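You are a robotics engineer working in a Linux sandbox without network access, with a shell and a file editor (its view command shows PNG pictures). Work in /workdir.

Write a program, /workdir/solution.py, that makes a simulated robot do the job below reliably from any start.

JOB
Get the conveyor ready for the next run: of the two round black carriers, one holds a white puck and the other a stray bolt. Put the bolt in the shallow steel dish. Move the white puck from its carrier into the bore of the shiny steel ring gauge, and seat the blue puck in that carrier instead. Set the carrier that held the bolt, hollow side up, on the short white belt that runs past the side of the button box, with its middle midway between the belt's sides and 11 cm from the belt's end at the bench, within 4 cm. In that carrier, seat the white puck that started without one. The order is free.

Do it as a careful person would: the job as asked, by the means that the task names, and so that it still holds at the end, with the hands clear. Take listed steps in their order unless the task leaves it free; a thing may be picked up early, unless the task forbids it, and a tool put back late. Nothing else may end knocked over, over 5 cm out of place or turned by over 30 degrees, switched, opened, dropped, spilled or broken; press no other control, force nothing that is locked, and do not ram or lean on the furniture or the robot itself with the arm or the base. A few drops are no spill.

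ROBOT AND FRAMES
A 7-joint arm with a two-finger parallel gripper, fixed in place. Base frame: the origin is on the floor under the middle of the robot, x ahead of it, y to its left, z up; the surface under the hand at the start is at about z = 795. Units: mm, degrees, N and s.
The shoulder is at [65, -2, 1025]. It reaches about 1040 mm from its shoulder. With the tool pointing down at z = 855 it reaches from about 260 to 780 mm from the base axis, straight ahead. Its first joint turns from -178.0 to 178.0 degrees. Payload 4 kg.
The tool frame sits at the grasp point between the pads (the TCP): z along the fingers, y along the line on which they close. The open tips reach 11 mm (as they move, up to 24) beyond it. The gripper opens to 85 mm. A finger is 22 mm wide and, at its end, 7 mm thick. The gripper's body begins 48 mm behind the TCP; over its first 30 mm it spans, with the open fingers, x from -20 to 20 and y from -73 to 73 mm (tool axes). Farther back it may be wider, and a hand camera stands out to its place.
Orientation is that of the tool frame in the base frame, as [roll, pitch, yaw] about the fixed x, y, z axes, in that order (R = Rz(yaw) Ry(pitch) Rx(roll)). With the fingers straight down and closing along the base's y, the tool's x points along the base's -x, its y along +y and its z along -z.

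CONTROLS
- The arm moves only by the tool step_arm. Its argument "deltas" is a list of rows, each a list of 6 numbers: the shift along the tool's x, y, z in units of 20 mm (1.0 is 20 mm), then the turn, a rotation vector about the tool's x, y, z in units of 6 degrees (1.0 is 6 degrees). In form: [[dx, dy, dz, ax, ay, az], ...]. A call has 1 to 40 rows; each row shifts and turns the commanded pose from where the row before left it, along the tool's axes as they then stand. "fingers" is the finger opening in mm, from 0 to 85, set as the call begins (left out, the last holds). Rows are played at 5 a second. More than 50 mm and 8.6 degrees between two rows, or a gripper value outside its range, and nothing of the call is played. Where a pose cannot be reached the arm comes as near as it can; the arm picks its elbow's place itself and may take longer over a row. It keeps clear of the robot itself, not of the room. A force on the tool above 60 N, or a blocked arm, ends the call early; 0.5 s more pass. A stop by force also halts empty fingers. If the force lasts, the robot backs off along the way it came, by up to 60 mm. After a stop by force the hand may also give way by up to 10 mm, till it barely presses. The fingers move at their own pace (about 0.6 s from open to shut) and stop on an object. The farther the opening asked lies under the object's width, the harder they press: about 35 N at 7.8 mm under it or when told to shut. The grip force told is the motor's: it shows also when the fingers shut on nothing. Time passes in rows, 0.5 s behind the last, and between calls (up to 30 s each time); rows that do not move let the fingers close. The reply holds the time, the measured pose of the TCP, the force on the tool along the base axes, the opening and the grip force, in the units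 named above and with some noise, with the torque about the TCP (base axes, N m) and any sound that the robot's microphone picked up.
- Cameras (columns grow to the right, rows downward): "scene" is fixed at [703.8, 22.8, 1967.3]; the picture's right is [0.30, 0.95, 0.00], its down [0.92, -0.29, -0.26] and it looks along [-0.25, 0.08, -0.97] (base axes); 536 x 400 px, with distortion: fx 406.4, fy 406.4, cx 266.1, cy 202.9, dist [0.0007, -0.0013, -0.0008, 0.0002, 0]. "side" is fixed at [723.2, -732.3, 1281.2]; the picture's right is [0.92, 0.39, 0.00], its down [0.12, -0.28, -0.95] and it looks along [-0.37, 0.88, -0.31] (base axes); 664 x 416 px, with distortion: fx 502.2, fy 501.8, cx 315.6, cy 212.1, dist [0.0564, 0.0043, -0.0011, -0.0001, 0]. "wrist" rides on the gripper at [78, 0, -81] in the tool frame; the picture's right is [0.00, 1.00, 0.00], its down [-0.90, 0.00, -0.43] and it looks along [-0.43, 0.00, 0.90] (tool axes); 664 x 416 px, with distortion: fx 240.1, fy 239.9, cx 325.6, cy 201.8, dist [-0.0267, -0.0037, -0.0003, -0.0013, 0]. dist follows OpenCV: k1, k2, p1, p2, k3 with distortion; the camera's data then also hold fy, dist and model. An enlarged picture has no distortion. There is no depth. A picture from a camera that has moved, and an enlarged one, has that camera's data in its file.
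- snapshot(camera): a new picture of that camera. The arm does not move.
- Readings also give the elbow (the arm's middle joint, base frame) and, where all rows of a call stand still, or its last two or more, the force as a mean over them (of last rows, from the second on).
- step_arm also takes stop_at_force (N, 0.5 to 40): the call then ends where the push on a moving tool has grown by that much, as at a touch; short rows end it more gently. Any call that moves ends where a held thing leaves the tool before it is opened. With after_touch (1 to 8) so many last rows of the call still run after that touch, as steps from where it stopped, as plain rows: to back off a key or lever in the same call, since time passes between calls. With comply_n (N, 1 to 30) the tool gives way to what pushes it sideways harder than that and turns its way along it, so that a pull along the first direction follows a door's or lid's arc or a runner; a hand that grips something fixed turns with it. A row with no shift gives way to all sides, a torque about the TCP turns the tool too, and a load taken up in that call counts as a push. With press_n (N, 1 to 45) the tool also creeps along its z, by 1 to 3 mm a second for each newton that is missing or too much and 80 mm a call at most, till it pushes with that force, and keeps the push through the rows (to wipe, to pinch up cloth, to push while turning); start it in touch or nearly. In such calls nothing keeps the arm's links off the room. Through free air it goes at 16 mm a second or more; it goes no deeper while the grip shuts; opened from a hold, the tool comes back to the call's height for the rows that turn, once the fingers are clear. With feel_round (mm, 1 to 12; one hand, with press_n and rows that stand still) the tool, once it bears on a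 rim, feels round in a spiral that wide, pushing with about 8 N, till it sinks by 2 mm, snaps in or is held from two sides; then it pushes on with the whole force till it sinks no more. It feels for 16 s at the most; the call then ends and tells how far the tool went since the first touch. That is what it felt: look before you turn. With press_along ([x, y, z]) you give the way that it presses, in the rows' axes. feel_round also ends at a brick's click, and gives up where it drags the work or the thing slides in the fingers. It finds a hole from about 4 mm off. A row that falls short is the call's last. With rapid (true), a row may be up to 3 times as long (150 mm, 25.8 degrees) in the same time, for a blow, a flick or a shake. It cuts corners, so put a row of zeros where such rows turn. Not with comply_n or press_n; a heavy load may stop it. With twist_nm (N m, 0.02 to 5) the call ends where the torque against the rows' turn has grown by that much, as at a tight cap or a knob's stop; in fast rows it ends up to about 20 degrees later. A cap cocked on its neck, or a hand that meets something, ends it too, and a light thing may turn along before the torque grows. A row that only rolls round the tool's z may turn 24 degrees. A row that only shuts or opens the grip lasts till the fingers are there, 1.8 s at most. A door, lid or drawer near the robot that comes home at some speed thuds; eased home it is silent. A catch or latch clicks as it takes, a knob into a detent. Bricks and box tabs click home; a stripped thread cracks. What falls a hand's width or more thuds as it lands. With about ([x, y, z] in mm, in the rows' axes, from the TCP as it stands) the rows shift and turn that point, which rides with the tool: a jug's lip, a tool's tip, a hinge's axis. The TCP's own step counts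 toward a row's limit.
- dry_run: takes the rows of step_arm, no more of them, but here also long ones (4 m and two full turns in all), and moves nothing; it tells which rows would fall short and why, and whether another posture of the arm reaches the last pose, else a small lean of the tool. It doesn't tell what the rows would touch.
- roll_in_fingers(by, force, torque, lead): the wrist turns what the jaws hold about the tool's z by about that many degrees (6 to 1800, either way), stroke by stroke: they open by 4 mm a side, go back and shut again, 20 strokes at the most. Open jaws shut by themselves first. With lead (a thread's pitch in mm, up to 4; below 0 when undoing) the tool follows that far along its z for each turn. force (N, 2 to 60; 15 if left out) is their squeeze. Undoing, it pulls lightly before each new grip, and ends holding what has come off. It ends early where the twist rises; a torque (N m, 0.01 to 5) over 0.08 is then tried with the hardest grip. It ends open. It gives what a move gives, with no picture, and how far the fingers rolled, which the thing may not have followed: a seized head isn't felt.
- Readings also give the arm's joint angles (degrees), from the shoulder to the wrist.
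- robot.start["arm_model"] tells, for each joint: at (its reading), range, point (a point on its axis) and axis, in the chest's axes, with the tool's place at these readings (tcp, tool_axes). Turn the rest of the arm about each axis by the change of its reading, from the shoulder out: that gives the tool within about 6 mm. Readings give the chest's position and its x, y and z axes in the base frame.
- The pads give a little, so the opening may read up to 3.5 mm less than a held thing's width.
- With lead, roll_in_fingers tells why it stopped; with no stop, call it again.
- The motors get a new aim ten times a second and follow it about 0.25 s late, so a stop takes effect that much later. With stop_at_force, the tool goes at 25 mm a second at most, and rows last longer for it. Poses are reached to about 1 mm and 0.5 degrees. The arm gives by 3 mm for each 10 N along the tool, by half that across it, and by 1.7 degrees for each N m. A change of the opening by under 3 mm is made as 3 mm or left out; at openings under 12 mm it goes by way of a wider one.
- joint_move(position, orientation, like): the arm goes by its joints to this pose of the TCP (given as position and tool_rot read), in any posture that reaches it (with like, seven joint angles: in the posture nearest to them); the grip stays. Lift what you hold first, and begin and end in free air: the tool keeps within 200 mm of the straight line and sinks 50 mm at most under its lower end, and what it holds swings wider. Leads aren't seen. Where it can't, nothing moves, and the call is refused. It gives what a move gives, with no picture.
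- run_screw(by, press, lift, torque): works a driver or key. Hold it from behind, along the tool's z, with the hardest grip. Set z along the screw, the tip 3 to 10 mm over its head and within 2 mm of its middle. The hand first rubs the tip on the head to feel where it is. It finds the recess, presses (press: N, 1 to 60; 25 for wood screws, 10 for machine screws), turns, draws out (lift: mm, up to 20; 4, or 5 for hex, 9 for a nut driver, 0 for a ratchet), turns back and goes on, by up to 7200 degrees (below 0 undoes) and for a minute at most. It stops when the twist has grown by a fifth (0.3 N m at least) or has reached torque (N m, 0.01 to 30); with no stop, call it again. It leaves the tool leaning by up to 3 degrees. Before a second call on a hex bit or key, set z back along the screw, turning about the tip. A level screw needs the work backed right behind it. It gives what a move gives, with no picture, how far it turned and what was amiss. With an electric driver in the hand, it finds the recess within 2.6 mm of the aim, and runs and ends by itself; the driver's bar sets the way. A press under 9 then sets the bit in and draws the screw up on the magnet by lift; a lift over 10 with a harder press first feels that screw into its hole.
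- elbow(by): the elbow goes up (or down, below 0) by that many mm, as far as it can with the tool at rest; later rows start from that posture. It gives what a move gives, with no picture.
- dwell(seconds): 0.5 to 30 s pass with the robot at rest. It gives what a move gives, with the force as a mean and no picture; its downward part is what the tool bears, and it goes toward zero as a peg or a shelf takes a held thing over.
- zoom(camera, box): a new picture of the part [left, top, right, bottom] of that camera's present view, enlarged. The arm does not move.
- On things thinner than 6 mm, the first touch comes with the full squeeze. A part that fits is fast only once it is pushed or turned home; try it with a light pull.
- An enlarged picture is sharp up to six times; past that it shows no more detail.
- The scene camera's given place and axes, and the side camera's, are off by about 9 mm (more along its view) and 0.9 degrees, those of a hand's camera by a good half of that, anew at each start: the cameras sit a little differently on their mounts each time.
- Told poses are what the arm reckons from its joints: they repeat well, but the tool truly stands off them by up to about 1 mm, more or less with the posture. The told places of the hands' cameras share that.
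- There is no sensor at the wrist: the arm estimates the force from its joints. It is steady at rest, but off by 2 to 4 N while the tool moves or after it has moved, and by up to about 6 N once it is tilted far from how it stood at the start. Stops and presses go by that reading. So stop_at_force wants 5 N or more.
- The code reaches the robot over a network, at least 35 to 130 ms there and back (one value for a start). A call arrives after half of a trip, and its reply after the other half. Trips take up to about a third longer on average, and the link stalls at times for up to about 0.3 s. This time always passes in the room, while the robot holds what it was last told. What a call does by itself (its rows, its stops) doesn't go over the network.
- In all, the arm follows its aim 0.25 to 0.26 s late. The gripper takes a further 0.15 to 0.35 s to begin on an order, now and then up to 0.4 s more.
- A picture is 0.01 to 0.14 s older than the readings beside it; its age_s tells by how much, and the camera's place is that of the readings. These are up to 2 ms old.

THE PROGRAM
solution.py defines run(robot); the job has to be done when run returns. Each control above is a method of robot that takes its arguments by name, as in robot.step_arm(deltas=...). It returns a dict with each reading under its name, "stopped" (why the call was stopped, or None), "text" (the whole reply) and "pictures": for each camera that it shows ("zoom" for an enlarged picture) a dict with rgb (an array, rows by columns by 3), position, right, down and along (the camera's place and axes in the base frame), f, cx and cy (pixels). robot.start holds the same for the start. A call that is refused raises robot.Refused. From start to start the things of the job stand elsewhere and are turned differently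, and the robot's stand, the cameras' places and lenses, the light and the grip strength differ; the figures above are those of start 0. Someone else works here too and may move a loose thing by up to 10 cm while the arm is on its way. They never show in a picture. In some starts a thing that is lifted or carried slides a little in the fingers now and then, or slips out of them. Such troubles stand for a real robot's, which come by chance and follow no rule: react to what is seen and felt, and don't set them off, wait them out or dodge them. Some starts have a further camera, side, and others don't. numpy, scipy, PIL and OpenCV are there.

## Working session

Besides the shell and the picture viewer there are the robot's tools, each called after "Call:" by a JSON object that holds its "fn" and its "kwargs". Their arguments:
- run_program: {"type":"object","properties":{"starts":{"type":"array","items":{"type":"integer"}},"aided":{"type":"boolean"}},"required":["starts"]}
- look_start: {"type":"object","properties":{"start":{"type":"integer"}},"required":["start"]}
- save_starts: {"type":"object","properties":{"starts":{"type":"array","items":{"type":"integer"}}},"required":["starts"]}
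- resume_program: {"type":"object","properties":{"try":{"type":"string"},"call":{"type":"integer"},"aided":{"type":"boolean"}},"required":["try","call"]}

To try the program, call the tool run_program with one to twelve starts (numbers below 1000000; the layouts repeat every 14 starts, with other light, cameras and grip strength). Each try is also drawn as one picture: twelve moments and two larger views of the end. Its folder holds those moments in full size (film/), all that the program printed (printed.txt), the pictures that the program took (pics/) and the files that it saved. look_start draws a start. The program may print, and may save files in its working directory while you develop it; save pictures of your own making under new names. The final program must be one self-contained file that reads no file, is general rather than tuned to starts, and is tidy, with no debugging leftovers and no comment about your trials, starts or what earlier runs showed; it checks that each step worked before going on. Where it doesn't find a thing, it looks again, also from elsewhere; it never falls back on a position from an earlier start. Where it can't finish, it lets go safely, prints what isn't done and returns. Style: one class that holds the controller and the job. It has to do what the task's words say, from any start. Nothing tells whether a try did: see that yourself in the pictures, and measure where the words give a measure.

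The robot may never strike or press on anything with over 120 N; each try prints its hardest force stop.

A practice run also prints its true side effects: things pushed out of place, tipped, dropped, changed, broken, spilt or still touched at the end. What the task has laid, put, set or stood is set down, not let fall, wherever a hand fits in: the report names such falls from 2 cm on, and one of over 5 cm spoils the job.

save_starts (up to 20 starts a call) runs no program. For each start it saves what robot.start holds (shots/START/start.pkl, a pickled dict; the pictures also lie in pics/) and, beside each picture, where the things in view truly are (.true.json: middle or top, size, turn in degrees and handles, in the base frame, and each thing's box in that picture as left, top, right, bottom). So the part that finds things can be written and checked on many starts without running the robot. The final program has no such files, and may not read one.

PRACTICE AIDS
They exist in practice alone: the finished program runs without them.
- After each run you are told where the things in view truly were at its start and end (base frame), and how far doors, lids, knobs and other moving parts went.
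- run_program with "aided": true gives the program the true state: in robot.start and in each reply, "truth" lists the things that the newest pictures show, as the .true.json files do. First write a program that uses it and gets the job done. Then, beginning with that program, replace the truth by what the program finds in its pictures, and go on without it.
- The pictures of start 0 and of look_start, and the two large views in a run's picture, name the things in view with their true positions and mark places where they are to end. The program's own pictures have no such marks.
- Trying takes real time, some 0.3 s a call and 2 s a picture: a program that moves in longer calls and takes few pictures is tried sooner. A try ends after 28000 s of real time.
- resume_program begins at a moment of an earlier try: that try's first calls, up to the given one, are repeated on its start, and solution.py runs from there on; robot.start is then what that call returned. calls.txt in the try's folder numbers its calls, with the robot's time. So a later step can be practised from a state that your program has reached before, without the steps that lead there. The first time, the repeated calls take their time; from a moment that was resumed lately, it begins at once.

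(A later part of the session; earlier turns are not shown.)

```bash
cd /workdir && cat src/30_cam.py src/40_fit.py src/50_find.py
```

```text
    # ------------------------------------------------------------------ camera

    @staticmethod
    def spokes(up, count):
        """Unit vectors evenly spread round an axis."""
        first = np.cross(up, [0.0, 1.0, 0.0] if abs(up[1]) < 0.9 else UP)
        first /= np.linalg.norm(first)
        angles = np.arange(count) * 2 * np.pi / count
        return np.outer(np.cos(angles), first) + np.outer(np.sin(angles), np.cross(up, first))

    def camera_in_tool(self, picture):
        """The data of a wrist picture just taken, with place and axes in the tool frame."""
        pose = self.measured_pose()
        camera = {key: picture[key] for key in ("f", "fy", "cx", "cy", "dist") if key in picture}
        camera.update({key: picture[key] @ self.axes(pose) for key in ("right", "down", "along")})
        return dict(camera, position=(picture["position"] - pose[:3]) @ self.axes(pose),
                    size=picture["rgb"].shape[:2])

    def camera(self, picture, mount_error=None):
        """A wrist picture's true viewpoint and axes (columns: right, down, along)."""
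        error = self.mount_error if mount_error is None else mount_error
        told = np.column_stack([picture["right"], picture["down"], picture["along"]])
        turn = Rotation.from_rotvec(error[3:], degrees=True).as_matrix()
        return picture["position"] + told @ error[:3], told @ turn

    def project(self, picture, points):
        """Pixel columns and rows of points; far outside the picture for those out of view."""
        origin, axes = self.camera(picture)
        local = (points - origin) @ axes
        depth = np.maximum(local[..., 2], 1e-3)
        x, y = np.clip(local[..., 0] / depth, -2, 2), np.clip(local[..., 1] / depth, -2, 2)
        k1, k2, p1, p2, k3 = picture.get("dist", np.zeros(5))
        r2 = x * x + y * y
        gain = 1 + r2 * (k1 + r2 * (k2 + r2 * k3))
        x, y = (x * gain + 2 * p1 * x * y + p2 * (r2 + 2 * x * x),
                y * gain + 2 * p2 * x * y + p1 * (r2 + 2 * y * y))
        return picture["cx"] + picture["f"] * x, picture["cy"] + picture.get("fy", picture["f"]) * y

    def sample(self, picture, points):
        """The picture's colours at a grid of points; NaN out of view."""
        columns, rows = self.project(picture, points)
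        return cv2.remap(picture["rgb"].astype(np.float32), columns.astype(np.float32),
                         rows.astype(np.float32), cv2.INTER_LINEAR, borderValue=[np.nan] * 3)

    def snapshot(self):
        return self.robot.snapshot(camera="wrist")["pictures"]["wrist"]

    def close_up(self, middle, radius):
        """An enlarged wrist picture of a level disc."""
        pose = self.measured_pose()
        rim = middle + radius * self.spokes(UP, 24)
        columns, rows = self.project(self.wrist_camera, (rim - pose[:3]) @ self.axes(pose))
        height, width = self.wrist_camera["size"]
        left, right = np.clip([columns.min(), columns.max()], [0, 60], [width - 60, width])
        top, bottom = np.clip([rows.min(), rows.max()], [0, 60], [height - 60, height])
        box = [int(left), int(top), int(right), int(bottom)]
        return self.robot.zoom(camera="wrist", box=box)["pictures"]["zoom"]

    def look_pose(self, eye, heading, tilt):
        return self.pose_with(CAMERA_IN_TOOL, eye, heading, tilt)

    # ------------------------------------------------------------------ measuring round things

    def outline(self, picture, thing, offsets, count):
        """Points [direction, offset] about where a round thing's outline should be seen."""
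        radius, height, rounding = SHAPES[thing["shape"]]
        up = thing.get("up", UP)
        spokes = self.spokes(up, count)
        view = thing["at"] + height * up + radius * spokes - self.camera(picture)[0]
        slope = np.sum(view * spokes, axis=1) / np.abs(view @ up)
        on_top = (slope > 0) | (thing["shape"] in ("dish", "ring"))
        level = np.where(on_top, height - rounding, rounding)
        reach = radius - rounding + rounding * np.hypot(1, slope)
        points = (thing["at"] + level[:, None, None] * up
                  + (reach[:, None] + offsets)[..., None] * spokes[:, None])
        return points, on_top

    def trace(self, picture, thing, search, growth):
        """Find a round thing's outline within `search` mm of its place and `growth` mm of its size.

        Returns the rays to it in the camera's frame, and for each whether it meets the top edge.
        """
        radius = SHAPES[thing["shape"]][0]
        count, pitch = 120, max(0.1, search / 30)
        steps = int((search + growth + 4) / pitch)
        offsets = np.arange(-steps, steps + 1) * pitch
        points, on_top = self.outline(picture, thing, offsets, 3 * count)
        polar = ndimage.uniform_filter1d(np.sqrt(self.sample(picture, points)), 3, axis=0, mode="wrap")
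        points, on_top = points[::3], on_top[::3]
        slope = ndimage.gaussian_filter1d(polar[::3], 2.0, axis=1, order=1, mode="nearest")
        edge = np.nan_to_num(np.linalg.norm(slope, axis=2))
        noise = np.median(edge[edge > 0]) + 1e-3 if edge.any() else 1.0
        vote = ndimage.maximum_filter1d(edge / (edge + 6 * noise), 3, axis=1)

        angles, rows = np.arange(count) * 2 * np.pi / count, np.arange(count)
        shifts = np.arange(-search, search + 0.01, 2 * pitch)
        x, y = (grid.reshape(-1, 1) for grid in np.meshgrid(shifts, shifts))
        along, across = x * np.cos(angles) + y * np.sin(angles), y * np.cos(angles) - x * np.sin(angles)
        curves = np.concatenate([along + np.sqrt(size ** 2 - across ** 2) - radius
                                 for size in radius + np.arange(-growth, growth + 0.01, 2 * pitch)])
        curves = np.clip(np.rint(curves / pitch).astype(int) + steps, 6, 2 * steps - 6)
        best = curves[np.argmax(vote[rows, curves].sum(1))]

        window = edge[rows[:, None], best[:, None] + np.arange(-5, 6)]
        peak = best + np.argmax(window, axis=1) - 5
        before, at, after = (edge[rows, peak + k] for k in (-1, 0, 1))
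        found = (at > 3.5 * noise) & (at > before) & (at > after) & (before > 0) & (after > 0)
        fraction = 0.5 * (before - after) / np.minimum(before + after - 2 * at, -1e-9)
        hits = points[rows, peak] + fraction[:, None] * (points[rows, peak + 1] - points[rows, peak])
        origin, axes = self.camera(picture)
        return ((hits - origin) @ axes)[found], on_top[found]

    def misfit(self, picture, traced, thing, mount_error=None):
        """How far, in mm, traced rays pass outside a round thing."""
        radius, height, rounding = SHAPES[thing["shape"]]
        up = thing.get("up", UP)
        origin, axes = self.camera(picture, mount_error)
        rays = traced[0] @ axes.T
        middles = thing["at"] + np.outer(np.where(traced[1], height - rounding, rounding), up)
        rays = rays / np.abs(rays @ up)[:, None]
        radial = origin - middles + rays * ((origin - middles) @ up)[:, None]
        distance = np.linalg.norm(radial, axis=1)
        slope = np.sum(rays * radial, axis=1) / distance
        return distance - (radius - rounding + rounding * np.hypot(1, slope))

    def fit_outline(self, picture, thing, search, height_play=0.5, tilt_play=0.01):
        """A round thing's place refined from a picture, with the share of its outline that agrees.

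        The plays are how uncertain its height (mm) and its tilt (degrees) are beforehand.
        """
        fitted = dict(thing, support=0.0)
        up = thing.get("up", UP)
        hinges = self.spokes(up, 4)[:2]
        radius = SHAPES[thing["shape"]][0]
        distance = np.linalg.norm(self.camera(picture)[0] - thing["at"])
        growth = min(5.0, 0.4 + 2 * height_play * radius / distance)

        def placed(change):
            turn = Rotation.from_rotvec(change[3:] @ hinges, degrees=True)
            return dict(thing, at=thing["at"] + change[:3], up=turn.apply(up))

        def residuals(change):
            priors = [change[:3] @ up / height_play, *change[3:] / tilt_play]
            return np.r_[self.misfit(picture, traced, placed(change)) / 0.5, priors]

        change = np.zeros(5)
        for reach, grow in ((search, growth), (1.5, min(growth, 1.0)), (0.6, 0.4)):
            traced = self.trace(picture, fitted, reach, grow)
            if len(traced[0]) < 20:
                return dict(thing, support=0.0)
            change = least_squares(residuals, change, loss="soft_l1", f_scale=0.5).x
            fitted = placed(change)
        fitted["support"] = np.sum(np.abs(self.misfit(picture, traced, fitted)) < 0.4) / 120
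        return fitted

    def solve_mount(self, views, thing):
        """The camera's error on its mount from (picture, traced outline) views of one thing."""
        def residuals(unknown):
            placed = dict(thing, at=unknown[6:])
            misses = [self.misfit(picture, traced, placed, unknown[:6]) / np.sqrt(len(traced[0])) / 0.15
                      for picture, traced in views]
            return np.concatenate([*misses, unknown[:3] / 6, unknown[3:6] / 0.6,
                                   [(unknown[8] - self.bench) / 0.7]])
        unknown = least_squares(residuals, np.r_[self.mount_error, thing["at"]]).x
        placed = dict(thing, at=unknown[6:])
        worst = max(np.sqrt(np.mean(self.misfit(picture, traced, placed, unknown[:6]) ** 2))
                    for picture, traced in views)
        return unknown[:6], placed, worst

    # ------------------------------------------------------------------ finding things

    def top_view(self, picture, middle, half, pitch, heading=0.0):
        """A level square round `middle` as if seen from straight above: its points and colours."""
        steps = np.arange(-half, half + 0.01, pitch)
        points = (middle + steps[:, None, None] * self.direction(heading)
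                  + steps[None, :, None] * self.direction(heading + 90))
        return points, self.sample(picture, points)

    @staticmethod
    def brightness(colours):
        return np.log(colours.mean(axis=-1) + 12)

    @staticmethod
    def blueness(colours):
        return np.log((colours[..., 2] + 12) / (colours[..., 0] + 12))

    @staticmethod
    def circle_score(field, radius, pitch, sign):
        """For each pixel, how well a circle round it runs along an edge of the field (up to 1).

        The sign is 1 for a field that rises outward, -1 for one that falls and 0 for either.
        """
        slopes = [np.nan_to_num(ndimage.gaussian_filter(field, 0.9, order=order)) / pitch
                  for order in ((1, 0), (0, 1))]
        size, angle = np.hypot(*slopes), np.arctan2(slopes[1], slopes[0])
        weight = size / (size + 0.006)
        steps = np.arange(-int(radius / pitch) - 3, int(radius / pitch) + 4) * pitch
        x, y = np.meshgrid(steps, steps, indexing="ij")
        band = np.exp(-0.5 * ((np.hypot(x, y) - radius) / 1.3) ** 2)
        turns = 1 if sign else 2
        parts = [cv2.filter2D((weight * wave(turns * angle)).astype(np.float32), -1,
                              (band * wave(turns * np.arctan2(y, x)) / band.sum()).astype(np.float32),
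                              borderType=cv2.BORDER_CONSTANT) for wave in (np.cos, np.sin)]
        return (sign or 1) * sum(parts)

    def likeness(self, picture, look, middle, half):
        """A map of how much each spot round `middle` looks like the foot of such a thing."""
        pitch = 2.0

        def edge(height, radius, sign, channel=self.brightness):
            colours = self.top_view(picture, middle + height * UP, half, pitch)[1]
            return self.circle_score(channel(colours), radius, pitch, sign)

        if look == "carrier":
            return edge(13, 50, 1)
        if look == "white":
            return edge(18, 37.5, -1)
        if look == "blue":
            return edge(12, 39, -1, self.blueness)
        if look == "ring":
            return np.minimum(edge(14, 59.5, 0), edge(14, 38.5, 0)) + 0.05
        return np.minimum(edge(32, 75, 0) + 0.2, edge(DISH_FLOOR, 52, -1))

    def band_colours(self, picture, middle, radii):
        """The median colour on each of these level circles."""
        circles = middle + np.multiply.outer(np.array(radii, float), self.spokes(UP, 48))
        colours = self.sample(picture, circles)
        colours[np.isnan(colours).all(axis=(1, 2))] = 0
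        return np.nanmedian(colours, axis=1)

    def colours_agree(self, picture, look, at):
        """Whether the colours in and round a spot are those of such a thing."""
        colours = self.band_colours(picture, at + 15 * UP, [12, 28, 45, 54, 66])
        core, inner, rim, _, outside = self.brightness(colours)
        blue = self.blueness(colours)
        if look == "carrier":
            return rim < outside - 0.35
        if look == "blue":
            return min(blue[:2]) > blue[4] + 0.3
        if look == "white":
            return min(core, inner) > outside - 0.05 and blue[1] < blue[4] + 0.2
        return rim > outside - 0.35 or look == "dish"

    def spot(self, picture, look, middle, half):
        """Likely places of such a thing's foot, level with `middle`, as (score, place), best first."""
        scores = self.likeness(picture, look, middle, half + 80)
        peaks = np.argwhere((scores == ndimage.maximum_filter(scores, 25)) & (scores > 0.62))
        found = [(float(scores[row, column]), middle + [2.0 * row - half - 80, 2.0 * column - half - 80, 0])
                 for row, column in peaks]
        return sorted(((score, at) for score, at in found
                       if np.abs(at - middle).max() <= half and self.colours_agree(picture, look, at)),
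                      key=lambda hit: -hit[0])

    def spot_standing(self, picture, middle, half):
        """The best match near `middle` for a puck on its edge, as (score, centre, its face's normal)."""
        radius, height, _ = SHAPES["puck"]
        field = np.log(picture["rgb"].astype(np.float32) + 12)
        slopes = np.dstack([ndimage.gaussian_filter(field, (1, 1, 0), order=order)
                            for order in ((0, 1, 0), (1, 0, 0))]).reshape(*field.shape[:2], 2, 3)
        strongest = np.argmax(np.linalg.norm(slopes, axis=2), axis=2)[..., None, None]
        slope = np.take_along_axis(slopes, strongest, axis=3)[..., 0] @ [1, 1j]
        edges = np.pad(slope ** 2 / (np.abs(slope) ** 2 + 0.006 ** 2), 1)
        steps = np.arange(-half, half + 1, 3.0)
        centres = middle + np.stack(np.meshgrid(steps, steps, [radius]), -1).reshape(-1, 3)
        for thing in self.things.values():
            if not thing.get("lost"):
                centres = centres[np.linalg.norm((centres - thing["at"])[:, :2], axis=1)
                                  > SHAPES[thing["shape"]][0]]
        views = centres - self.camera(picture)[0]
        best = (0.0, middle, UP)
        for heading in range(0, 360, 8):
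            normal = self.direction(heading)
            facing = views @ normal < -0.3 * np.linalg.norm(views, axis=1)
            spokes = self.spokes(normal, 32)
            rims = (centres[facing, None] + radius * spokes
                    + np.sign(views[facing] @ spokes.T)[..., None] * (height / 2 - 1) * normal)
            columns, rows = self.project(picture, rims)
            ahead = self.project(picture, rims + np.cross(normal, spokes))
            tangents = ahead[0] - columns + 1j * (ahead[1] - rows)
            seen = edges[np.clip(rows + 1.5, 0, len(edges) - 1).astype(int),
                         np.clip(columns + 1.5, 0, edges.shape[1] - 1).astype(int)]
            scores = -np.real(seen * np.exp(-2j * np.angle(tangents))).mean(axis=1)
            if len(scores) and scores.max() > best[0]:
                best = (float(scores.max()), centres[facing][np.argmax(scores)], normal)
        return best

    def spot_belt(self, picture, middle):
        """The short belt near `middle` as (score, belt): a plain strip with two sides and an end."""
        pitch, length = 2.0, 70
        side = int(BELT_WIDTH / 2 / pitch)

        def mean_over(field, rows, columns):
            """For each pixel, the field's mean over a rectangle placed relative to it."""
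            mean = ndimage.uniform_filter(field, (rows[1] - rows[0] + 1, columns[1] - columns[0] + 1),
                                          mode="constant")
            return np.roll(mean, (-(sum(rows) // 2), -(sum(columns) // 2)), (0, 1))

        best = (-1.0, None)
        for heading in np.arange(-15.0, 15.1, 1.5):
            points, colours = self.top_view(picture, middle, 480, pitch, heading)
            field = self.brightness(colours)
            ahead, left = (ndimage.gaussian_filter(field, 1.0, order=order) / pitch
                           for order in ((1, 0), (0, 1)))
            rough = np.nan_to_num(np.minimum(np.hypot(ahead, left) / 0.02, 1), nan=1.0)
            ahead, left = (np.nan_to_num(slope / (np.abs(slope) + 0.02)) for slope in (ahead, left))
            borders = [mean_over(ahead, (0, 0), (10 - side, side - 10)),
                       mean_over(ndimage.maximum_filter1d(left, 3), (10, length), (-side, -side)),
                       mean_over(ndimage.maximum_filter1d(-left, 3), (10, length), (side, side))]
            scores = (np.min(borders, axis=0) + np.mean(borders, axis=0)) / 2
            scores -= mean_over(rough, (5, length), (6 - side, side - 6))
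            spot = np.unravel_index(np.argmax(scores), scores.shape)
            if scores[spot] > best[0]:
                best = (float(scores[spot]), {"end": points[spot], "heading": heading})
        return best

    def belt_end(self, picture, belt):
        """Where the plain belt first gives way to something darker, coming from its middle."""
        points, colours = self.top_view(picture, belt["end"], 60, 1.0, belt["heading"])
        profile = np.median(self.brightness(colours), axis=1)
        rise = np.nan_to_num(ndimage.gaussian_filter1d(profile, 1.5, order=1))
        edges = np.flatnonzero((rise > 0.012) & (rise == ndimage.maximum_filter1d(rise, 7)))
        edges = edges[(edges > 45) & (edges < 95)]
        return points[edges[-1], 60] if len(edges) else belt["end"]

    def spot_bolt(self, picture, middle, half):
        """The best match for the bolt's thread near `middle` as (score, foot, heading)."""
        points, colours = self.top_view(picture, middle + 8 * UP, half + 34, 1 / 3)
        field = self.brightness(colours)
        ribs = field - ndimage.gaussian_filter(field, 2.0)
        seen = ~np.isnan(ribs[::3, ::3])
        spectrum = fft.fft2(np.nan_to_num(ribs))
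        waves = np.stack(np.meshgrid(*[fft.fftfreq(len(ribs), 1 / 3)] * 2, [0.0], indexing="ij"), -1)[:, :, 0]
        offsets = np.moveaxis(np.mgrid[-34:35, -34:35, 0:1], 0, -1)[:, :, 0]

        def ripple(heading, period):
            along, across = waves @ self.direction(heading) - 1 / period, waves @ self.direction(heading + 90)
            gain = np.exp(-2 * np.pi ** 2 * ((3.0 * along) ** 2 + (1.3 * across) ** 2))
            return np.abs(fft.ifft2(spectrum * gain.astype(np.float32))[::3, ::3]) ** 2

        best = (-1.0, middle, 0)
        for sector in range(0, 180 * seen.any(), 9):
            power = ripple(sector, THREAD_PITCH)
            clutter = ndimage.gaussian_filter(ripple(sector, 1.42 * THREAD_PITCH), 1.5)
            thread = power / (power + clutter + (3 * np.sqrt(np.median(power[seen])) + 0.002) ** 2)
            for heading in (sector - 3, sector, sector + 3):
                along, across = (np.abs(offsets @ self.direction(heading + turn)) for turn in (0, 90))
                bar, beside = ((along <= 24) * np.clip(half_width + 0.5 - np.abs(across - offset), 0, 1)
                               for offset, half_width in ((0, 4), (9, 2)))
                scores = cv2.filter2D(thread, -1, bar / bar.sum() - beside / beside.sum())[34:-34, 34:-34]
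                spot = np.unravel_index(np.argmax(scores), scores.shape)
                if scores[spot] > best[0]:
                    best = (float(scores[spot]), points[102::3, 102::3][spot] - 8 * UP, heading)
        return best
```

```bash
cd /workdir && cat src/60_look.py src/70_hand.py
```

```text
    # ------------------------------------------------------------------ keeping track of things

    def bench_views(self):
        """Viewpoints over the bench as (eye, tilt): first its middle, then farther out."""
        places = [(400, 200), (400, 450), (400, -50), (520, 200), (400, -300), (400, 650), (520, -100),
                  (520, 450)]
        return [(np.array([x, y, self.bench + 470]), 14) for x, y in places]

    def conveyor_views(self):
        places = [(590, 200), (590, 380), (590, 0), (680, 250), (500, 200)]
        return [(np.array([x, y, self.bench + BELT_RISE + 335]), 30) for x, y in places]

    def view_from(self, eye, tilt):
        self.travel(self.look_pose(eye, 0.0, tilt))
        return self.snapshot()

    def survey_bench(self):
        """Find the loose things on the bench."""
        wanted = {"bolt carrier": ("carrier", "carrier"), "dish": ("dish", "dish"),
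                  "ring gauge": ("ring", "ring"), "blue puck": ("puck", "blue"),
                  "loose white puck": ("puck", "white")}
        scores = {}
        for index, view in enumerate(self.bench_views()):
            picture = self.view_from(*view)
            for name, (shape, look) in wanted.items():
                for score, at in self.spot(picture, look, np.array([*view[0][:2], self.bench]), 400):
                    if score > scores.get(name, 0) and self.may_lie(name, at):
                        scores[name] = score
                        self.things[name] = {"shape": shape, "look": look, "at": at}
            if index >= 2 and all(scores.get(name, 0) > 0.72 for name in wanted):
                return
        missing = [name for name in wanted if name not in scores]
        if missing:
            raise NotFound("cannot find the " + ", ".join(missing))

    def survey_conveyor(self):
        """Find the short belt, and the loaded carrier on the conveyor."""
        level = self.bench + BELT_RISE
        for eye, tilt in self.conveyor_views():
            picture = self.view_from(eye, tilt)
            middle = np.array([eye[0] + 120, eye[1], level])
            if not self.belt:
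                score, belt = self.spot_belt(picture, middle)
                self.belt = belt if score > 0.5 else None
            pucks = [at for _, at in self.spot(picture, "white", middle + POCKET_FLOOR * UP, 300)
                     if self.belt and self.belt_coordinates(at)[0] > 0]
            if pucks:
                break
        else:
            raise NotFound("cannot find the short belt and the loaded carrier")
        self.things["carried white puck"] = {"shape": "puck", "look": "white", "at": pucks[0]}
        self.things["belt carrier"] = {"shape": "carrier", "look": "carrier",
                                       "at": pucks[0] - POCKET_FLOOR * UP}

    def measure_belt(self):
        picture = self.view_from(self.belt["end"] + [-15, 0, 280], 24)
        score, belt = self.spot_belt(picture, self.belt["end"])
        if score > 0.4 and np.linalg.norm(belt["end"] - self.belt["end"]) < 40:
            self.belt = belt
        self.belt["end"] = self.belt_end(picture, self.belt)

    def calibrate(self):
        """Measure how the wrist camera sits, from one carrier seen in several hand poses."""
        name = "bolt carrier"
        plan = [(-90, 30, 330, 0), (-90, 30, 200, 35), (-90, 30, 200, -35), (-90, 30, 170, 0),
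                (0, 0, 200, 0), (90, 0, 200, 0), (90, 40, 180, 0)]
        views = []
        for turn, tilt, height, aside in plan:
            carrier = self.things[name]
            heading = self.bearing(carrier["at"]) + turn
            eye = (carrier["at"] + (height + 13) * UP + aside * self.direction(heading + 90)
                   + max(0, 25 - tilt) * self.direction(heading))
            pose = self.look_pose(eye, heading, tilt)
            if self.pose_cost([pose], OPEN) > 8:
                continue
            self.travel(pose)
            picture = self.close_up(carrier["at"] + 13 * UP, 75)
            seen = self.fit_outline(picture, carrier, 18, height_play=10)
            if seen["support"] < 0.8:
                self.search(name)
                raise Mishap("the carrier is not where it was")
            rays, on_top = self.trace(picture, seen, 0.6, 0.4)
            close = np.abs(self.misfit(picture, (rays, on_top), seen)) < 0.4
            views.append((picture, (rays[close], on_top[close])))
            error, carrier, worst = self.solve_mount(views, carrier)
            if worst > 0.7:
                raise Mishap("the views of the carrier disagree")
            self.mount_error, self.things[name] = error, carrier
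        if len(views) < 4:
            raise Mishap("too few views to calibrate the camera")

    def may_lie(self, name, at):
        """Whether a sighting is in the working area and is not just some other known thing."""
        if at[0] < 150 or np.linalg.norm(at[:2]) > 1000:
            return False
        look = self.things[name]["look"] if name in self.things else None
        return not any(other != name and thing["look"] == look and not thing.get("lost")
                       and np.linalg.norm((thing["at"] - at)[:2]) < 45
                       for other, thing in self.things.items())

    def sighting(self, name, half):
        """A round thing's foot as seen from here within `half` mm of its last place, or None."""
        thing, picture, hits = self.things[name], self.snapshot(), []
        for raised in (False, True):
            for height in (0, 12):
                middle = np.array([*thing["at"][:2], self.bench + raised * BELT_RISE + height])
                hits += [(score, at) for score, at in self.spot(picture, thing["look"], middle, half)
                         if self.on_conveyor(at) == raised and self.may_lie(name, at)]
        return max(hits, key=lambda hit: hit[0])[1] if hits else None

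    def scan_for_bolt(self):
        """The bolt's foot, if enlarged pictures of the bench under the camera show it."""
        pose = self.measured_pose()
        under = np.array([*(pose[:3] + self.axes(pose) @ CAMERA_IN_TOOL)[:2], self.bench])
        tiles = [75 * row * self.direction(pose[3]) + 140 * column * self.direction(pose[3] + 90)
                 for row in range(-3, 3) for column in (-1, 0, 1)]
        for tile in sorted(tiles, key=np.linalg.norm):
            score, at, _ = self.spot_bolt(self.close_up(under + tile, 62), under + tile, 75)
            if score > THREAD_SCORE:
                return at
        return None

    def search(self, name):
        """Find a thing again: from above its last place, then from all over the cell."""
        thing = self.things[name]
        high = self.on_conveyor(thing["at"])
        eye, tilt = np.array([*thing["at"][:2], self.bench + 330 + 110 * high]), 20 + 15 * high
        heading = self.best_heading(lambda heading: [self.look_pose(eye, heading, tilt)], OPEN)
        views = self.bench_views() + ([] if name == "bolt" else self.conveyor_views())
        views.sort(key=lambda view: np.linalg.norm((view[0] - eye)[:2]))
        poses = [self.look_pose(eye, heading, tilt)] + [self.look_pose(at, 0.0, tilt) for at, tilt in views]
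        for index, pose in enumerate(poses):
            self.travel(self.raised(pose, 0))
            at = self.scan_for_bolt() if name == "bolt" else self.sighting(name, 500 if index else 170)
            if at is not None:
                thing.update(at=at, up=UP, lost=False, strayed=True)
                return
        raise NotFound(f"cannot find the {name}")

    def measure(self, name, search=10.0, height_play=3.0, support=0.55):
        """Refine a round thing's place from where the hand is; tell whether it was seen there."""
        thing = self.things[name]
        radius, height, _ = SHAPES[thing["shape"]]
        picture = self.close_up(thing["at"] + height * UP, radius + search + 6)
        if thing.get("strayed") and not self.held:
            underside = np.concatenate([ring * self.spokes(UP, 36) for ring in (radius / 2, radius - 2)])
            up = UP - self.resting_plane(thing["at"], underside, [name])[1]
            thing["up"], height_play = up / np.linalg.norm(up), 8.0
        seen = self.fit_outline(picture, thing, search, height_play)
        if seen["support"] < support or not self.colours_agree(picture, thing["look"], seen["at"]):
            return False
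        thing.update(seen)
        return True

    def measure_around(self, at):
        """Measure the round things that lie near a place on the bench, or may have been moved there."""
        for name in self.neighbours(at, 130):
            thing = self.things[name]
            if name == "bolt" or self.on_conveyor(thing["at"]) or self.measure(name, height_play=0.7):
                continue
            moved = self.sighting(name, 130)
            if moved is not None:
                thing["at"] = np.array([*moved[:2], thing["at"][2]])
                self.measure(name, height_play=0.7, support=0.35)

    def inspect(self, name, poses_for, opening=OPEN, ignore=(), **options):
        """Go to the first of poses_for(thing's foot, heading) and measure the thing; return the heading."""
        for _ in range(3):
            if self.things[name].get("lost"):
                self.search(name)
            at = self.things[name]["at"]
            heading = self.best_heading(lambda heading: poses_for(at, heading), opening, (name, *ignore))
            self.carry(self.raised(poses_for(at, heading)[0], 0))
            if self.measure(name, **options):
                return heading
            self.things[name]["lost"] = True
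        raise NotFound(f"cannot make out the {name}")

    def look_down_on(self, name, height, **options):
        """Measure a round thing from this far straight above it."""
        def poses_for(at, heading):
            return [self.look_pose(at + height * UP, heading, self.tilt_to_reach(at))]
        self.inspect(name, poses_for, **options)
        return self.things[name]["at"]

    # ------------------------------------------------------------------ holding things

    def grip(self, name, narrowest, widest):
        """Shut the fingers on a thing, take it over as the hand's load and lift it."""
        self.set_fingers(0)
        width = self.reading["gripper_width"]
        if not narrowest <= width <= widest:
            raise Mishap(f"the fingers did not close on the {name}")
        thing, pose = self.things.pop(name), self.measured_pose()
        axes = self.axes(pose)
        self.held = {"name": name, "shape": thing["shape"], "look": thing["look"], "width": width,
                     "at": (thing["at"] - pose[:3]) @ axes, "up": thing.get("up", UP) @ axes}
        self.rise(30)

    def load_place(self):
        """The held thing in the base frame."""
        pose = self.measured_pose()
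        axes = self.axes(pose)
        return {"shape": self.held["shape"], "look": self.held["look"], "handled": True,
                "at": pose[:3] + axes @ self.held["at"], "up": axes @ self.held["up"]}

    def lose_load(self):
        name, thing = self.held["name"], self.load_place()
        thing["at"][2] = self.bench + BELT_RISE * self.on_conveyor(thing["at"])
        self.things[name], self.held = dict(thing, up=UP, lost=True, fell=True), None
        raise Mishap(f"the {name} slipped out of the fingers")

    def release(self):
        """Open the fingers and rise clear of what they held."""
        opening = min(OPEN, self.held["width"] + 14)
        self.things[self.held["name"]], self.held = dict(self.load_place(), up=UP), None
        self.set_fingers(opening)
        self.rise(30)

    def level_pose(self, at, heading):
        """The pose that holds the load level with its foot at a place."""
        x, y, z = self.held["up"]
        return self.pose_with(self.held["at"], at, heading, np.degrees(np.arcsin(x)),
                              np.degrees(np.arctan2(-y, -z)))

    def measure_load(self, picture=None, search=10.0):
        """See how a puck sits in the fingers now; tell whether it could be made out."""
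        load = self.load_place()
        radius, height, _ = SHAPES[load["shape"]]
        picture = picture or self.close_up(load["at"] + height * load["up"], radius + search + 4)
        seen = self.fit_outline(picture, load, search, height_play=8)
        if seen["support"] < 0.45:
            return False
        pose = self.measured_pose()
        self.held["at"] = (seen["at"] - pose[:3]) @ self.axes(pose)
        return True

    def set_down(self, at, heading):
        """Bring the load over a place, lower it till it rests, and let go."""
        radius = SHAPES[self.held["shape"]][0]
        near_edge = at - radius * self.direction(self.bearing(at))
        pose = self.leaned_to_reach(self.level_pose(at, heading), near_edge)
        self.carry(self.raised(pose, pose[2] + 28))
        if not (self.lower(pose) or self.lower(self.shifted(pose, -15 * UP))):
            raise Mishap(f"nothing bears the {self.held['name']} there")
        self.release()

    def put_aside(self):
        """Set the load down on the nearest free part of the bench."""
        here = self.load_place()["at"]
        places = [np.array([x, y, self.bench]) for x in range(340, 501, 20) for y in range(-60, 461, 20)]
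        at = min(places, key=lambda at: np.linalg.norm(at - here) + 1000 * len(self.neighbours(at, 90)))
        self.set_down(at, self.best_heading(lambda heading: [self.level_pose(at, heading)],
                                            self.held["width"]))

    # ------------------------------------------------------------------ the bolt

    def bolt_grasp(self, at, lie):
        """The best (pose, opening, width, least depth) for a bolt lying among its neighbours."""
        axis, across = self.direction(lie), self.direction(lie + 90)
        level, slope = self.resting_plane(at, np.outer(np.arange(-26, 27, 2), axis))
        options = [(lie, 24, 10, along * axis + aside * across)
                   for along in range(-28, 29, 7) for aside in (0, -4, 4)]
        options += [(lie + 90, 76, 58, aside * across) for aside in (0, -4, 4, -8, 8)]
        grasps = []
        for heading, opening, width, offset in options:
            landings = []
            for margin in (1.5, 4.0):
                x, y = np.meshgrid(np.linspace(-1, 1, 7) * (PAD_HALF_WIDTH + margin),
                                   np.outer([-1, 1], opening / 2 + np.array([-2, 4, 7 + margin])))
                soles = (np.multiply.outer(x, self.direction(heading))
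                         + np.multiply.outer(y, self.direction(heading + 90)))
                landings.append(self.ground(at + offset + soles).max())
            shank = level + slope @ offset + 5
            merit = np.minimum(shank - np.array(landings), 5).mean() - np.linalg.norm(offset) / 25 - width / 50
            tips = np.array([*(at + offset)[:2], landings[0]])
            grasps.append((merit, heading, opening, width, tips, shank))
        _, heading, opening, width, tips, shank = max(grasps, key=lambda grasp: grasp[0])

        def poses_for(heading):
            return [self.leaned_to_reach(self.pose_with(self.tip_reach(opening) * UP, tips, heading), tips)]

        pose = poses_for(self.best_heading(poses_for, opening, self.neighbours(at, 45),
                                           headings=(heading, heading - 180)))[0]
        return pose, opening, width, pose[2] + shank - tips[2]

    def pick_bolt(self):
        self.set_fingers(OPEN)
        bolt = self.things["bolt"]
        if bolt.get("lost"):
            self.search("bolt")

        def poses_for(heading):
            return [self.look_pose(bolt["at"] + 215 * UP, heading, 22)]

        self.travel(poses_for(self.best_heading(poses_for, OPEN))[0])
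        self.measure_around(bolt["at"])
        bolt["at"][2] = self.ground(bolt["at"])
        score, bolt["at"], lie = self.spot_bolt(self.close_up(bolt["at"], 62), bolt["at"], 35)
        if score < THREAD_SCORE:
            bolt["lost"] = True
            raise Mishap("the bolt is not where it was")
        grasp, opening, width, highest = self.bolt_grasp(bolt["at"], lie)
        self.set_fingers(opening)
        self.travel(self.raised(grasp, grasp[2] + 25))
        self.lower(grasp)
        if self.measured_pose()[2] > highest:
            raise Mishap("a finger landed on something beside the bolt")
        self.move(self.shifted(self.pose, (self.tip_reach(width) - self.tip_reach(opening) + 0.8) * UP))
        self.grip("bolt", width - 4, width + 11)

    # ------------------------------------------------------------------ the carrier

    def pick_carrier(self, name):
        """Pinch a carrier's wall, with one finger in its hollow."""
        self.set_fingers(OPEN)

        def grasp_at(at, heading):
            up = self.things[name].get("up", UP)
            outward = WALL_RADIUS * self.direction(heading + 90)
            grasps = []
            for side in (1, -1):
                tips = at + POCKET_FLOOR * up + side * (outward - (outward @ up) * up)
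                pose = self.pose_with(self.tip_reach(22) * UP, tips, heading)
                grasps.append(self.leaned_to_reach(pose, tips))
            return min(grasps, key=lambda pose: self.pose_cost([pose], 24, [name, "conveyor"])
                       + np.abs(pose[4:]).sum())

        def poses_for(at, heading):
            return [self.look_pose(at + 200 * UP, heading, 15), grasp_at(at, heading)]

        ignore = ["conveyor"] if self.on_conveyor(self.things[name]["at"]) else []
        heading = self.inspect(name, poses_for, 24, ignore, height_play=1)
        grasp = grasp_at(self.things[name]["at"], heading)
        self.set_fingers(24)
        self.move(self.raised(grasp, grasp[2] + 20))
        self.lower(grasp)
        if abs(self.measured_pose()[2] - grasp[2]) > 2.8:
            raise Mishap(f"the finger did not land in the {name}'s hollow")
        self.move(self.shifted(self.pose, 0.4 * UP))
        self.grip(name, 6, 17)

    # ------------------------------------------------------------------ the pucks

    def puck_grasp(self, at, heading, tilt, bare=1.5):
        """The pose whose pads leave only this many mm of a puck's side bare beneath them."""
        corner = np.array([-PAD_HALF_WIDTH, 0.0, self.tip_reach(75)])
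        return self.pose_with(corner, at + bare * UP - 1.5 * self.direction(heading), heading, tilt)

    def tilt_to_reach(self, *places):
        """The hand's tilt at which it can bring a puck over all of these places."""
        for tilt in range(30, 56):
            if all(self.overreach(self.puck_grasp(at + 70 * UP, self.bearing(at), tilt)) < -8
                   for at in places):
                break
        return float(tilt)

    def pick_puck(self, name, target, bare):
        """Take a puck across its middle, leaving `bare` mm free to go into the target."""
        self.set_fingers(OPEN)
        puck = self.things[name]
        if puck.get("lost"):
            self.search(name)
        tilt = self.tilt_to_reach(puck["at"], self.things[target]["at"])
        under = self.neighbours(puck["at"], -20) + ["conveyor"] * bool(self.on_conveyor(puck["at"]))

        def poses_for(at, heading):
            return [self.look_pose(at + 185 * UP, heading, tilt), self.puck_grasp(at, heading, tilt, bare)]

        heading = self.inspect(name, poses_for, ignore=under)
        at, up = puck["at"], puck["up"]
        aslant = up[2] < np.cos(np.radians(4))
        if aslant:
            downhill = np.degrees(np.arctan2(up[1], up[0]))
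            heading = self.best_heading(lambda heading: poses_for(at, heading), OPEN, under,
                                        [downhill + turn for turn in (0, -25, 25, 155, 180, 205)])
            self.travel(poses_for(at, heading)[0])
        soles = at + np.outer([-46, 46], self.direction(heading + 90))
        bare = np.clip(self.ground(soles, [name]).max() + 1 - at[2], bare, 8)
        grasp = self.puck_grasp(at, heading, tilt, bare)
        self.move(self.shifted(grasp, 22 * UP))
        self.move(grasp, speed=20, touch=8)
        if not self.measure(name, search=6, height_play=1):
            puck["lost"] = True
            raise Mishap(f"the {name} is not between the fingers")
        if np.linalg.norm((puck["at"] - at)[:2]) > 3.5 or self.measured_pose()[2] - grasp[2] + bare > 12:
            raise Mishap(f"the fingers do not get round the {name}")
        self.grip(name, 70, 80)
        if aslant:
            self.put_aside()
            raise Mishap(f"the {name} lay aslant and has to be taken anew")

    def line_up(self, target):
        """Bring the held puck just over the rim of a carrier or the ring, concentric with it."""
        thing = self.things[target]
        radius, rim, _ = SHAPES[thing["shape"]]

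        def poses_for(at, heading):
            hover = self.level_pose(at + (rim + 5) * UP, heading)
            return [self.shifted(hover, 20 * UP - 70 * self.direction(heading)), hover]

        ignore = ["conveyor"] if self.on_conveyor(thing["at"]) else []
        heading = self.inspect(target, poses_for, self.held["width"], ignore, height_play=0.7, support=0.4)
        self.measure_load()
        self.move(self.level_pose(thing["at"] + (rim + 22) * UP, heading))
        self.move(self.level_pose(thing["at"] + (rim + 5) * UP, heading), speed=25, touch=8)
        for _ in range(4):
            picture = self.close_up(thing["at"] + rim * UP, radius + 8)
            seen = self.fit_outline(picture, thing, 3.0, height_play=0.2)
            if seen["support"] < 0.4 or not self.measure_load(picture, search=5):
                raise Mishap(f"cannot line the puck up with the {target}")
            thing.update(seen)
            error = self.level_pose(thing["at"] + (rim + 5) * UP, heading) - self.measured_pose()
            if np.linalg.norm(error[:2]) < 0.4:
                break
            self.move(self.shifted(self.pose, error[:3]))

    def seat_puck(self, target, floor):
        """Lower the held puck into a carrier or the ring, whose floor lies this far above its foot."""
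        self.line_up(target)
        thing = self.things[target]
        rim = SHAPES[thing["shape"]][1]

        def depth():
            return thing["at"][2] + rim - self.load_place()["at"][2]

        self.move(self.shifted(self.pose, (floor - rim + depth() - 4) * UP), speed=8, touch=6)
        if thing["shape"] == "ring" and depth() < 3:
            self.press(10, feel_round=2.5)
            if depth() < 3:
                self.rise(30)
                self.put_aside()
                raise Mishap(f"the puck stays on the rim of the {target}")
        self.release()

    def press_home(self, name):
        """Push a puck down with the fingertips."""
        top = self.things[name]["at"] + SHAPES["puck"][1] * UP

        def poses_for(heading):
            return [self.leaned_to_reach(self.pose_with(self.tip_reach(20) * UP, top, heading), top)]

        self.set_fingers(20)
        pose = poses_for(self.best_heading(poses_for, 20, self.neighbours(top, 0)))[0]
        self.travel(self.raised(pose, pose[2] + 25))
        self.lower(pose)
        self.press(15)
        self.rise(40)
        self.set_fingers(OPEN)
```

```bash
cd /workdir && cat src/80_job.py src/dev_tail.py src/final_tail.py build.sh inject.sh resume.py slips.py pic.py; ls runs
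```

```text
    # ------------------------------------------------------------------ the steps and their checks

    def bolt_to_dish(self):
        if not self.held:
            self.pick_bolt()

        def poses_for(at, heading):
            rest = self.leaned_to_reach(self.level_pose(at + DISH_FLOOR * UP, heading), at)
            return [self.shifted(rest, 60 * UP - 25 * self.direction(heading)), rest]

        heading = self.inspect("dish", poses_for, self.held["width"], height_play=1, support=0.3)
        self.set_down(self.things["dish"]["at"] + DISH_FLOOR * UP, heading)

    def bolt_in_dish(self):
        bolt = self.things["bolt"]
        if bolt.get("fell"):
            return False
        self.set_fingers(OPEN)
        floor = self.look_down_on("dish", 240, height_play=1, support=0.3) + DISH_FLOOR * UP
        score, at, _ = self.spot_bolt(self.close_up(floor, 68), floor, 45)
        bolt.update({"at": at} if score > THREAD_SCORE else {"lost": True})
        return score > THREAD_SCORE and np.linalg.norm(at - floor) < 45

    def belt_goal(self):
        return self.belt["end"] + GOAL_FROM_END * self.direction(self.belt["heading"])

    def carrier_to_belt(self):
        name, puck = "bolt carrier", "loose white puck"
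        if not self.held and self.things[puck].get("handled") and self.puck_in(puck, name, POCKET_FLOOR):
            self.pick_puck(puck, name, 6.0)
        if self.held and self.held["name"] == puck:
            self.put_aside()
        if not self.held:
            self.pick_carrier(name)
        goal = self.belt_goal()
        self.set_down(goal, self.bearing(goal) + 90 * np.sign(self.held["at"][1]))

    def carrier_on_belt(self):
        self.set_fingers(OPEN)
        at = self.look_down_on("bolt carrier", 210)
        return np.linalg.norm(at - self.belt_goal()) < 20

    def puck_into(self, name, target, floor):
        if not self.held:
            self.pick_puck(name, target, 6.0 if target == "ring gauge" else 1.5)
        self.seat_puck(target, floor)

    def puck_in(self, name, target, floor):
        """Whether a puck lies on the floor of the target; one that sticks is pushed home."""
        for pushed in (False, True):
            at = self.look_down_on(name, 210)
            thing = self.things[target]
            picture = self.close_up(at, SHAPES[thing["shape"]][0] + 12)
            around = dict(thing, at=np.array([*at[:2], thing["at"][2]]))
            seen = self.fit_outline(picture, around, 4.0)
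            if seen["support"] < 0.55:
                return False
            thing.update(seen, lost=False)
            offset = at - seen["at"] - floor * UP
            if np.linalg.norm(offset[:2]) > 2.3:
                return False
            if offset[2] < 2.5 or pushed:
                return offset[2] < 2.5
            self.press_home(name)

    # ------------------------------------------------------------------ the job

    def back_off(self):
        """Rise clear of whatever was met; fingers that hold no load are opened first."""
        try:
            if not self.held and self.reading["grasp_force"] > 5 and self.reading["gripper_width"] > 3:
                self.set_fingers(min(OPEN, self.reading["gripper_width"] + 14))
            self.rise(35)
        except (Mishap, self.robot.Refused):
            self.pose = self.measured_pose()

    def persist(self, step, tries=3):
        """Repeat a step till it returns anything but False, backing off after each mishap."""
        while tries > 0:
            tries -= 1
            try:
                if step() is not False:
                    return True
            except (Mishap, self.robot.Refused) as trouble:
                print(f"Trouble: {trouble}.")
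                tries -= 4 * isinstance(trouble, NotFound)
                self.back_off()
        return False

    def let_go(self):
        """Put down what the hand still holds."""
        if self.held:
            self.persist(lambda: self.held and self.put_aside())

    def accomplish(self, name, do, check):
        """Work on one part of the job till it is seen to be done; tell whether it is."""
        def step():
            if not self.held and self.things[name].get("handled") and check():
                return True
            self.worked = True
            do()
            return False

        done = self.persist(step, 14)
        self.let_go()
        return done

    def prepare(self):
        """Find everything, calibrate the camera and then place everything anew."""
        steps = (self.survey_bench, self.survey_conveyor, self.calibrate,
                 self.survey_conveyor, self.measure_belt, self.survey_bench)
        if not all(self.persist(step, 6) for step in steps):
            return False
        self.things["bolt"] = {"shape": "bolt", "look": "bolt",
                               "at": self.things["bolt carrier"]["at"] + POCKET_FLOOR * UP}
        return True

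    def vacated(self, carrier, name):
        """Whether a thing has been taken out of the carrier that held it."""
        thing = self.things[name]
        apart = np.linalg.norm((thing["at"] - self.things[carrier]["at"])[:2])
        return thing.get("handled") and (thing.get("lost") or apart > 60)

    def run(self):
        def puck_part(name, target, floor, ready):
            return (name, target, ready, lambda: self.puck_into(name, target, floor),
                    lambda: self.puck_in(name, target, floor))

        # What is to go where, when that can begin, and how it is done and checked.
        parts = [("bolt", "dish", lambda: True, self.bolt_to_dish, self.bolt_in_dish),
                 ("bolt carrier", "short belt", lambda: self.vacated("bolt carrier", "bolt"),
                  self.carrier_to_belt, self.carrier_on_belt),
                 puck_part("loose white puck", "bolt carrier", POCKET_FLOOR, lambda: done["bolt carrier"]),
                 puck_part("carried white puck", "ring gauge", 0.0, lambda: True),
                 puck_part("blue puck", "belt carrier", POCKET_FLOOR,
                           lambda: self.vacated("belt carrier", "carried white puck"))]
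        done = {name: False for name, *_ in parts}
        if self.prepare():
            for _ in range(3):      # a round that finds nothing to do is the final check
                self.worked = False
                for name, _, ready, do, check in parts:
                    done[name] = not self.held and ready() and self.accomplish(name, do, check)
                if not self.worked:
                    break
        eye, tilt = self.bench_views()[0]
        self.persist(lambda: self.travel(self.look_pose(eye, 0.0, tilt)))
        for name, place, *_ in parts:
            if not done[name]:
                print(f"Not done: the {name} is not in its place, the {place}.")
        if all(done.values()):
            print("The conveyor is ready.")


import functools, time as _time, pickle as _pickle, traceback as _tb
np.set_printoptions(precision=2, suppress=True, linewidth=200)
_STATES = {}; _PICS = []; _LOG = open('dev.log', 'w'); _N = {'calls': 0, 'pics': 2, 'depth': 0}
def _log(*a):
    print('  ' * _N['depth'] + ' '.join(str(x) for x in a), file=_LOG, flush=True)
def _short(v):
        if 'rgb' in v: return 'pic'
        return '{' + ' '.join(f'{k}={_short(v[k])}' for k in ('shape', 'at', 'up', 'support', 'end', 'heading') if k in v) + '}'
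    if isinstance(v, (tuple, list)): return '(' + ', '.join(_short(x) for x in v) + ')'
    if callable(v): return '.'
    if isinstance(v, float): return '%.2f' % v
    return str(v)
class _Robot:
    def __init__(s, robot): s._r = robot; s.start = robot.start; s.Refused = robot.Refused
    def __getattr__(s, n):
        def call(**k):
            j = _N.get('job')
            if j: _STATES[_N['calls']] = _pickle.dumps({a: b for a, b in vars(j).items() if a != 'robot' and a != 'reading'})
            r = getattr(s._r, n)(**k); _N['calls'] += 1
            if 'position' in r:
                _log(f"#{_N['calls']} {n}", {a: b for a, b in k.items() if a not in ('deltas', 'like', 'position', 'orientation')} or '', 't', r['clock'], r['position'], r['tool_rot'], 'F', r['ft_force'], 'w', r['gripper_width'], r['grasp_force'],
                     (r['stopped'] or '')[:90], ' '.join(l for l in r['text'].split('\n') if l.startswith(('sound', 'heard', 'out of'))))
            else:
                _PICS.append({'call': _N['calls'], 'truth': r.get('truth'), 'tag': _N.get('tag')}); _log(f"#{_N['calls']} {n} -> pic[{len(_PICS) - 1}]")
            if 'truth' in r and r.get('pictures'): _log('   truth', ' '.join('%s:%s/%s' % (t['name'].split()[-1], ','.join('%d' % v for v in t.get('centre', t.get('top'))), t.get('tilt', '')) for t in r['truth'] if t['name'] in ('puck', 'puck carrier', 'bolt', 'ring gauge', 'scrap dish')))
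            j = _N.get('job')
            if j and 'truth' in r and 'position' in r:
                T = [t for t in r['truth'] if t['name'] in ('puck', 'puck carrier', 'bolt', 'ring gauge', 'scrap dish')]
                if j.held:
                    R = Rotation.from_euler('xyz', r['tool_rot'], degrees=True).as_matrix()
                    C = [t for t in T if t['name'] == {'puck': 'puck', 'carrier': 'puck carrier', 'bolt': 'bolt'}[j.held['shape']]]
                    if C:
                        t = min(C, key=lambda t: np.linalg.norm(np.array(t['centre']) - r['position']))
                        _log('      in hand', (np.array(t['centre']) - r['position']) @ R, 'tilt', t.get('tilt'))
            return r
        return call
def _wrap(name, inline=False):
    f = getattr(ConveyorJob, name)
    @functools.wraps(f)
    def g(self, *a, **k):
        if inline:
            r = f(self, *a, **k); _log(name, _short(a[1:] if name not in ('solve_mount', 'resting_plane') else ''), '->', _short(r)); return r
        _log('>', name, _short(a), 'call', _N['calls']); _N['depth'] += 1
        try:
            r = f(self, *a, **k)
            if name in ('measure_load', 'grip'): _log('held', _short(self.held))
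            if r is not None: _log('=', _short(r))
            return r
        except Exception as e:
            if _N.get('last') is not e: _log('!!', repr(e))
            _N['last'] = e; raise
        finally: _N['depth'] -= 1
    setattr(ConveyorJob, name, g)
for _n in ('fit_outline', 'spot_bolt', 'spot_belt', 'belt_end', 'solve_mount', 'sighting', 'resting_plane'): _wrap(_n, True)
for _n in ('survey calibrate bolt_to_dish carrier_to_belt puck_into pick_puck pick_bolt pick_carrier seat_puck seated set_down search inspect grip release '
           'measure_load back_off press_home put_aside line_up bolt_in_dish carrier_on_belt puck_in let_go bolt_grasp').split():
    if hasattr(ConveyorJob, _n): _wrap(_n)
def run(robot):
    job = _N['job'] = ConveyorJob(_Robot(robot)); t = _time.process_time()
    try: job.run()
    finally:
        _log('things', {k: _short(v) for k, v in job.things.items()}, 'cpu', _time.process_time() - t)
        _pickle.dump(_STATES, open('states.pkl', 'wb')); _pickle.dump(_PICS, open('pics.pkl', 'wb'))
def run(robot):
    ConveyorJob(robot).run()
cd /workdir/src; cat [0-9]*.py ${1:-dev}_tail.py > ../solution.py; cd ..; python3 -m py_compile solution.py && wc -l solution.py
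sh build.sh; echo "PROB=${1:-0.35}; SEED=${2:-0}; LIMIT=${3:-dict(bolt=1,carrier=3,puck=2)}" >> solution.py; cat src/inject_part.txt >> solution.py; python3 -m py_compile solution.py
"""usage: resume.py RUN CALL snippet.py  -> solution.py that restores the job's state after CALL and runs the snippet (def test(job, robot))"""
import sys,glob,pickle,base64
run,call,snip=sys.argv[1],int(sys.argv[2]),sys.argv[3]
st=pickle.load(open(f'runs/{run}/states.pkl','rb'))[call]
src=''.join(open(f).read() for f in sorted(glob.glob('src/[0-9]*.py')))+open('src/dev_tail.py').read()
src+=f'''
import base64
_ST={base64.b64encode(st)!r}
{open(snip).read()}
def run(robot):
    job=_N['job']=ConveyorJob.__new__(ConveyorJob); vars(job).update(_pickle.loads(base64.b64decode(_ST)))
    job.robot=_Robot(robot); job.reading=robot.start; _N['calls']={call}
    if 'position' not in robot.start: job.reading=job.robot.dwell(seconds=0.5)
    try: test(job,job.robot)
    finally: _pickle.dump(_STATES, open('states.pkl', 'wb'))
'''
open('solution.py','w').write(src)
import sys,re
for run in sys.argv[1:]:
    L=open(run+'/dev.log').read().split('\n'); print('==',run)
    for i,l in enumerate(L):
        if '!!' in l:
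            prev=[x.strip() for x in L[max(0,i-8):i] if x.strip().startswith('#')][-2:]
            print(l.strip()); [print('     ',x[:170]) for x in prev]
            nxt=[x.strip() for x in L[i:] if 'truth' in x][:1]; print('     ',*nxt)
import sys; from data import *
P=pics('runs/'+sys.argv[1]); mont([P[int(i)]['file'] for i in sys.argv[4:]],int(sys.argv[2]),'my/m.png',float(sys.argv[3]))
002_start0
003_start0
004_start1
004_start3
004_start4
004_start7
005_start4
006_start1
006_start11
006_start14
006_start20
006_start7
006_start9
007_start0
008_start0
009_start0
009_start1
009_start2
009_start3
010_start0
010_start1
010_start3
011_start0
011_start12
011_start20
011_start5
011_start8
012_start0
013_start0
013_start1
013_start20
014_start1
014_start10
014_start13
014_start15
014_start16
014_start6
015_start0
015_start10
015_start12
015_start13
015_start5
015_start6
016_start17
016_start18
016_start19
016_start21
016_start22
016_start23
016_start24
016_start25
016_start26
016_start3
```

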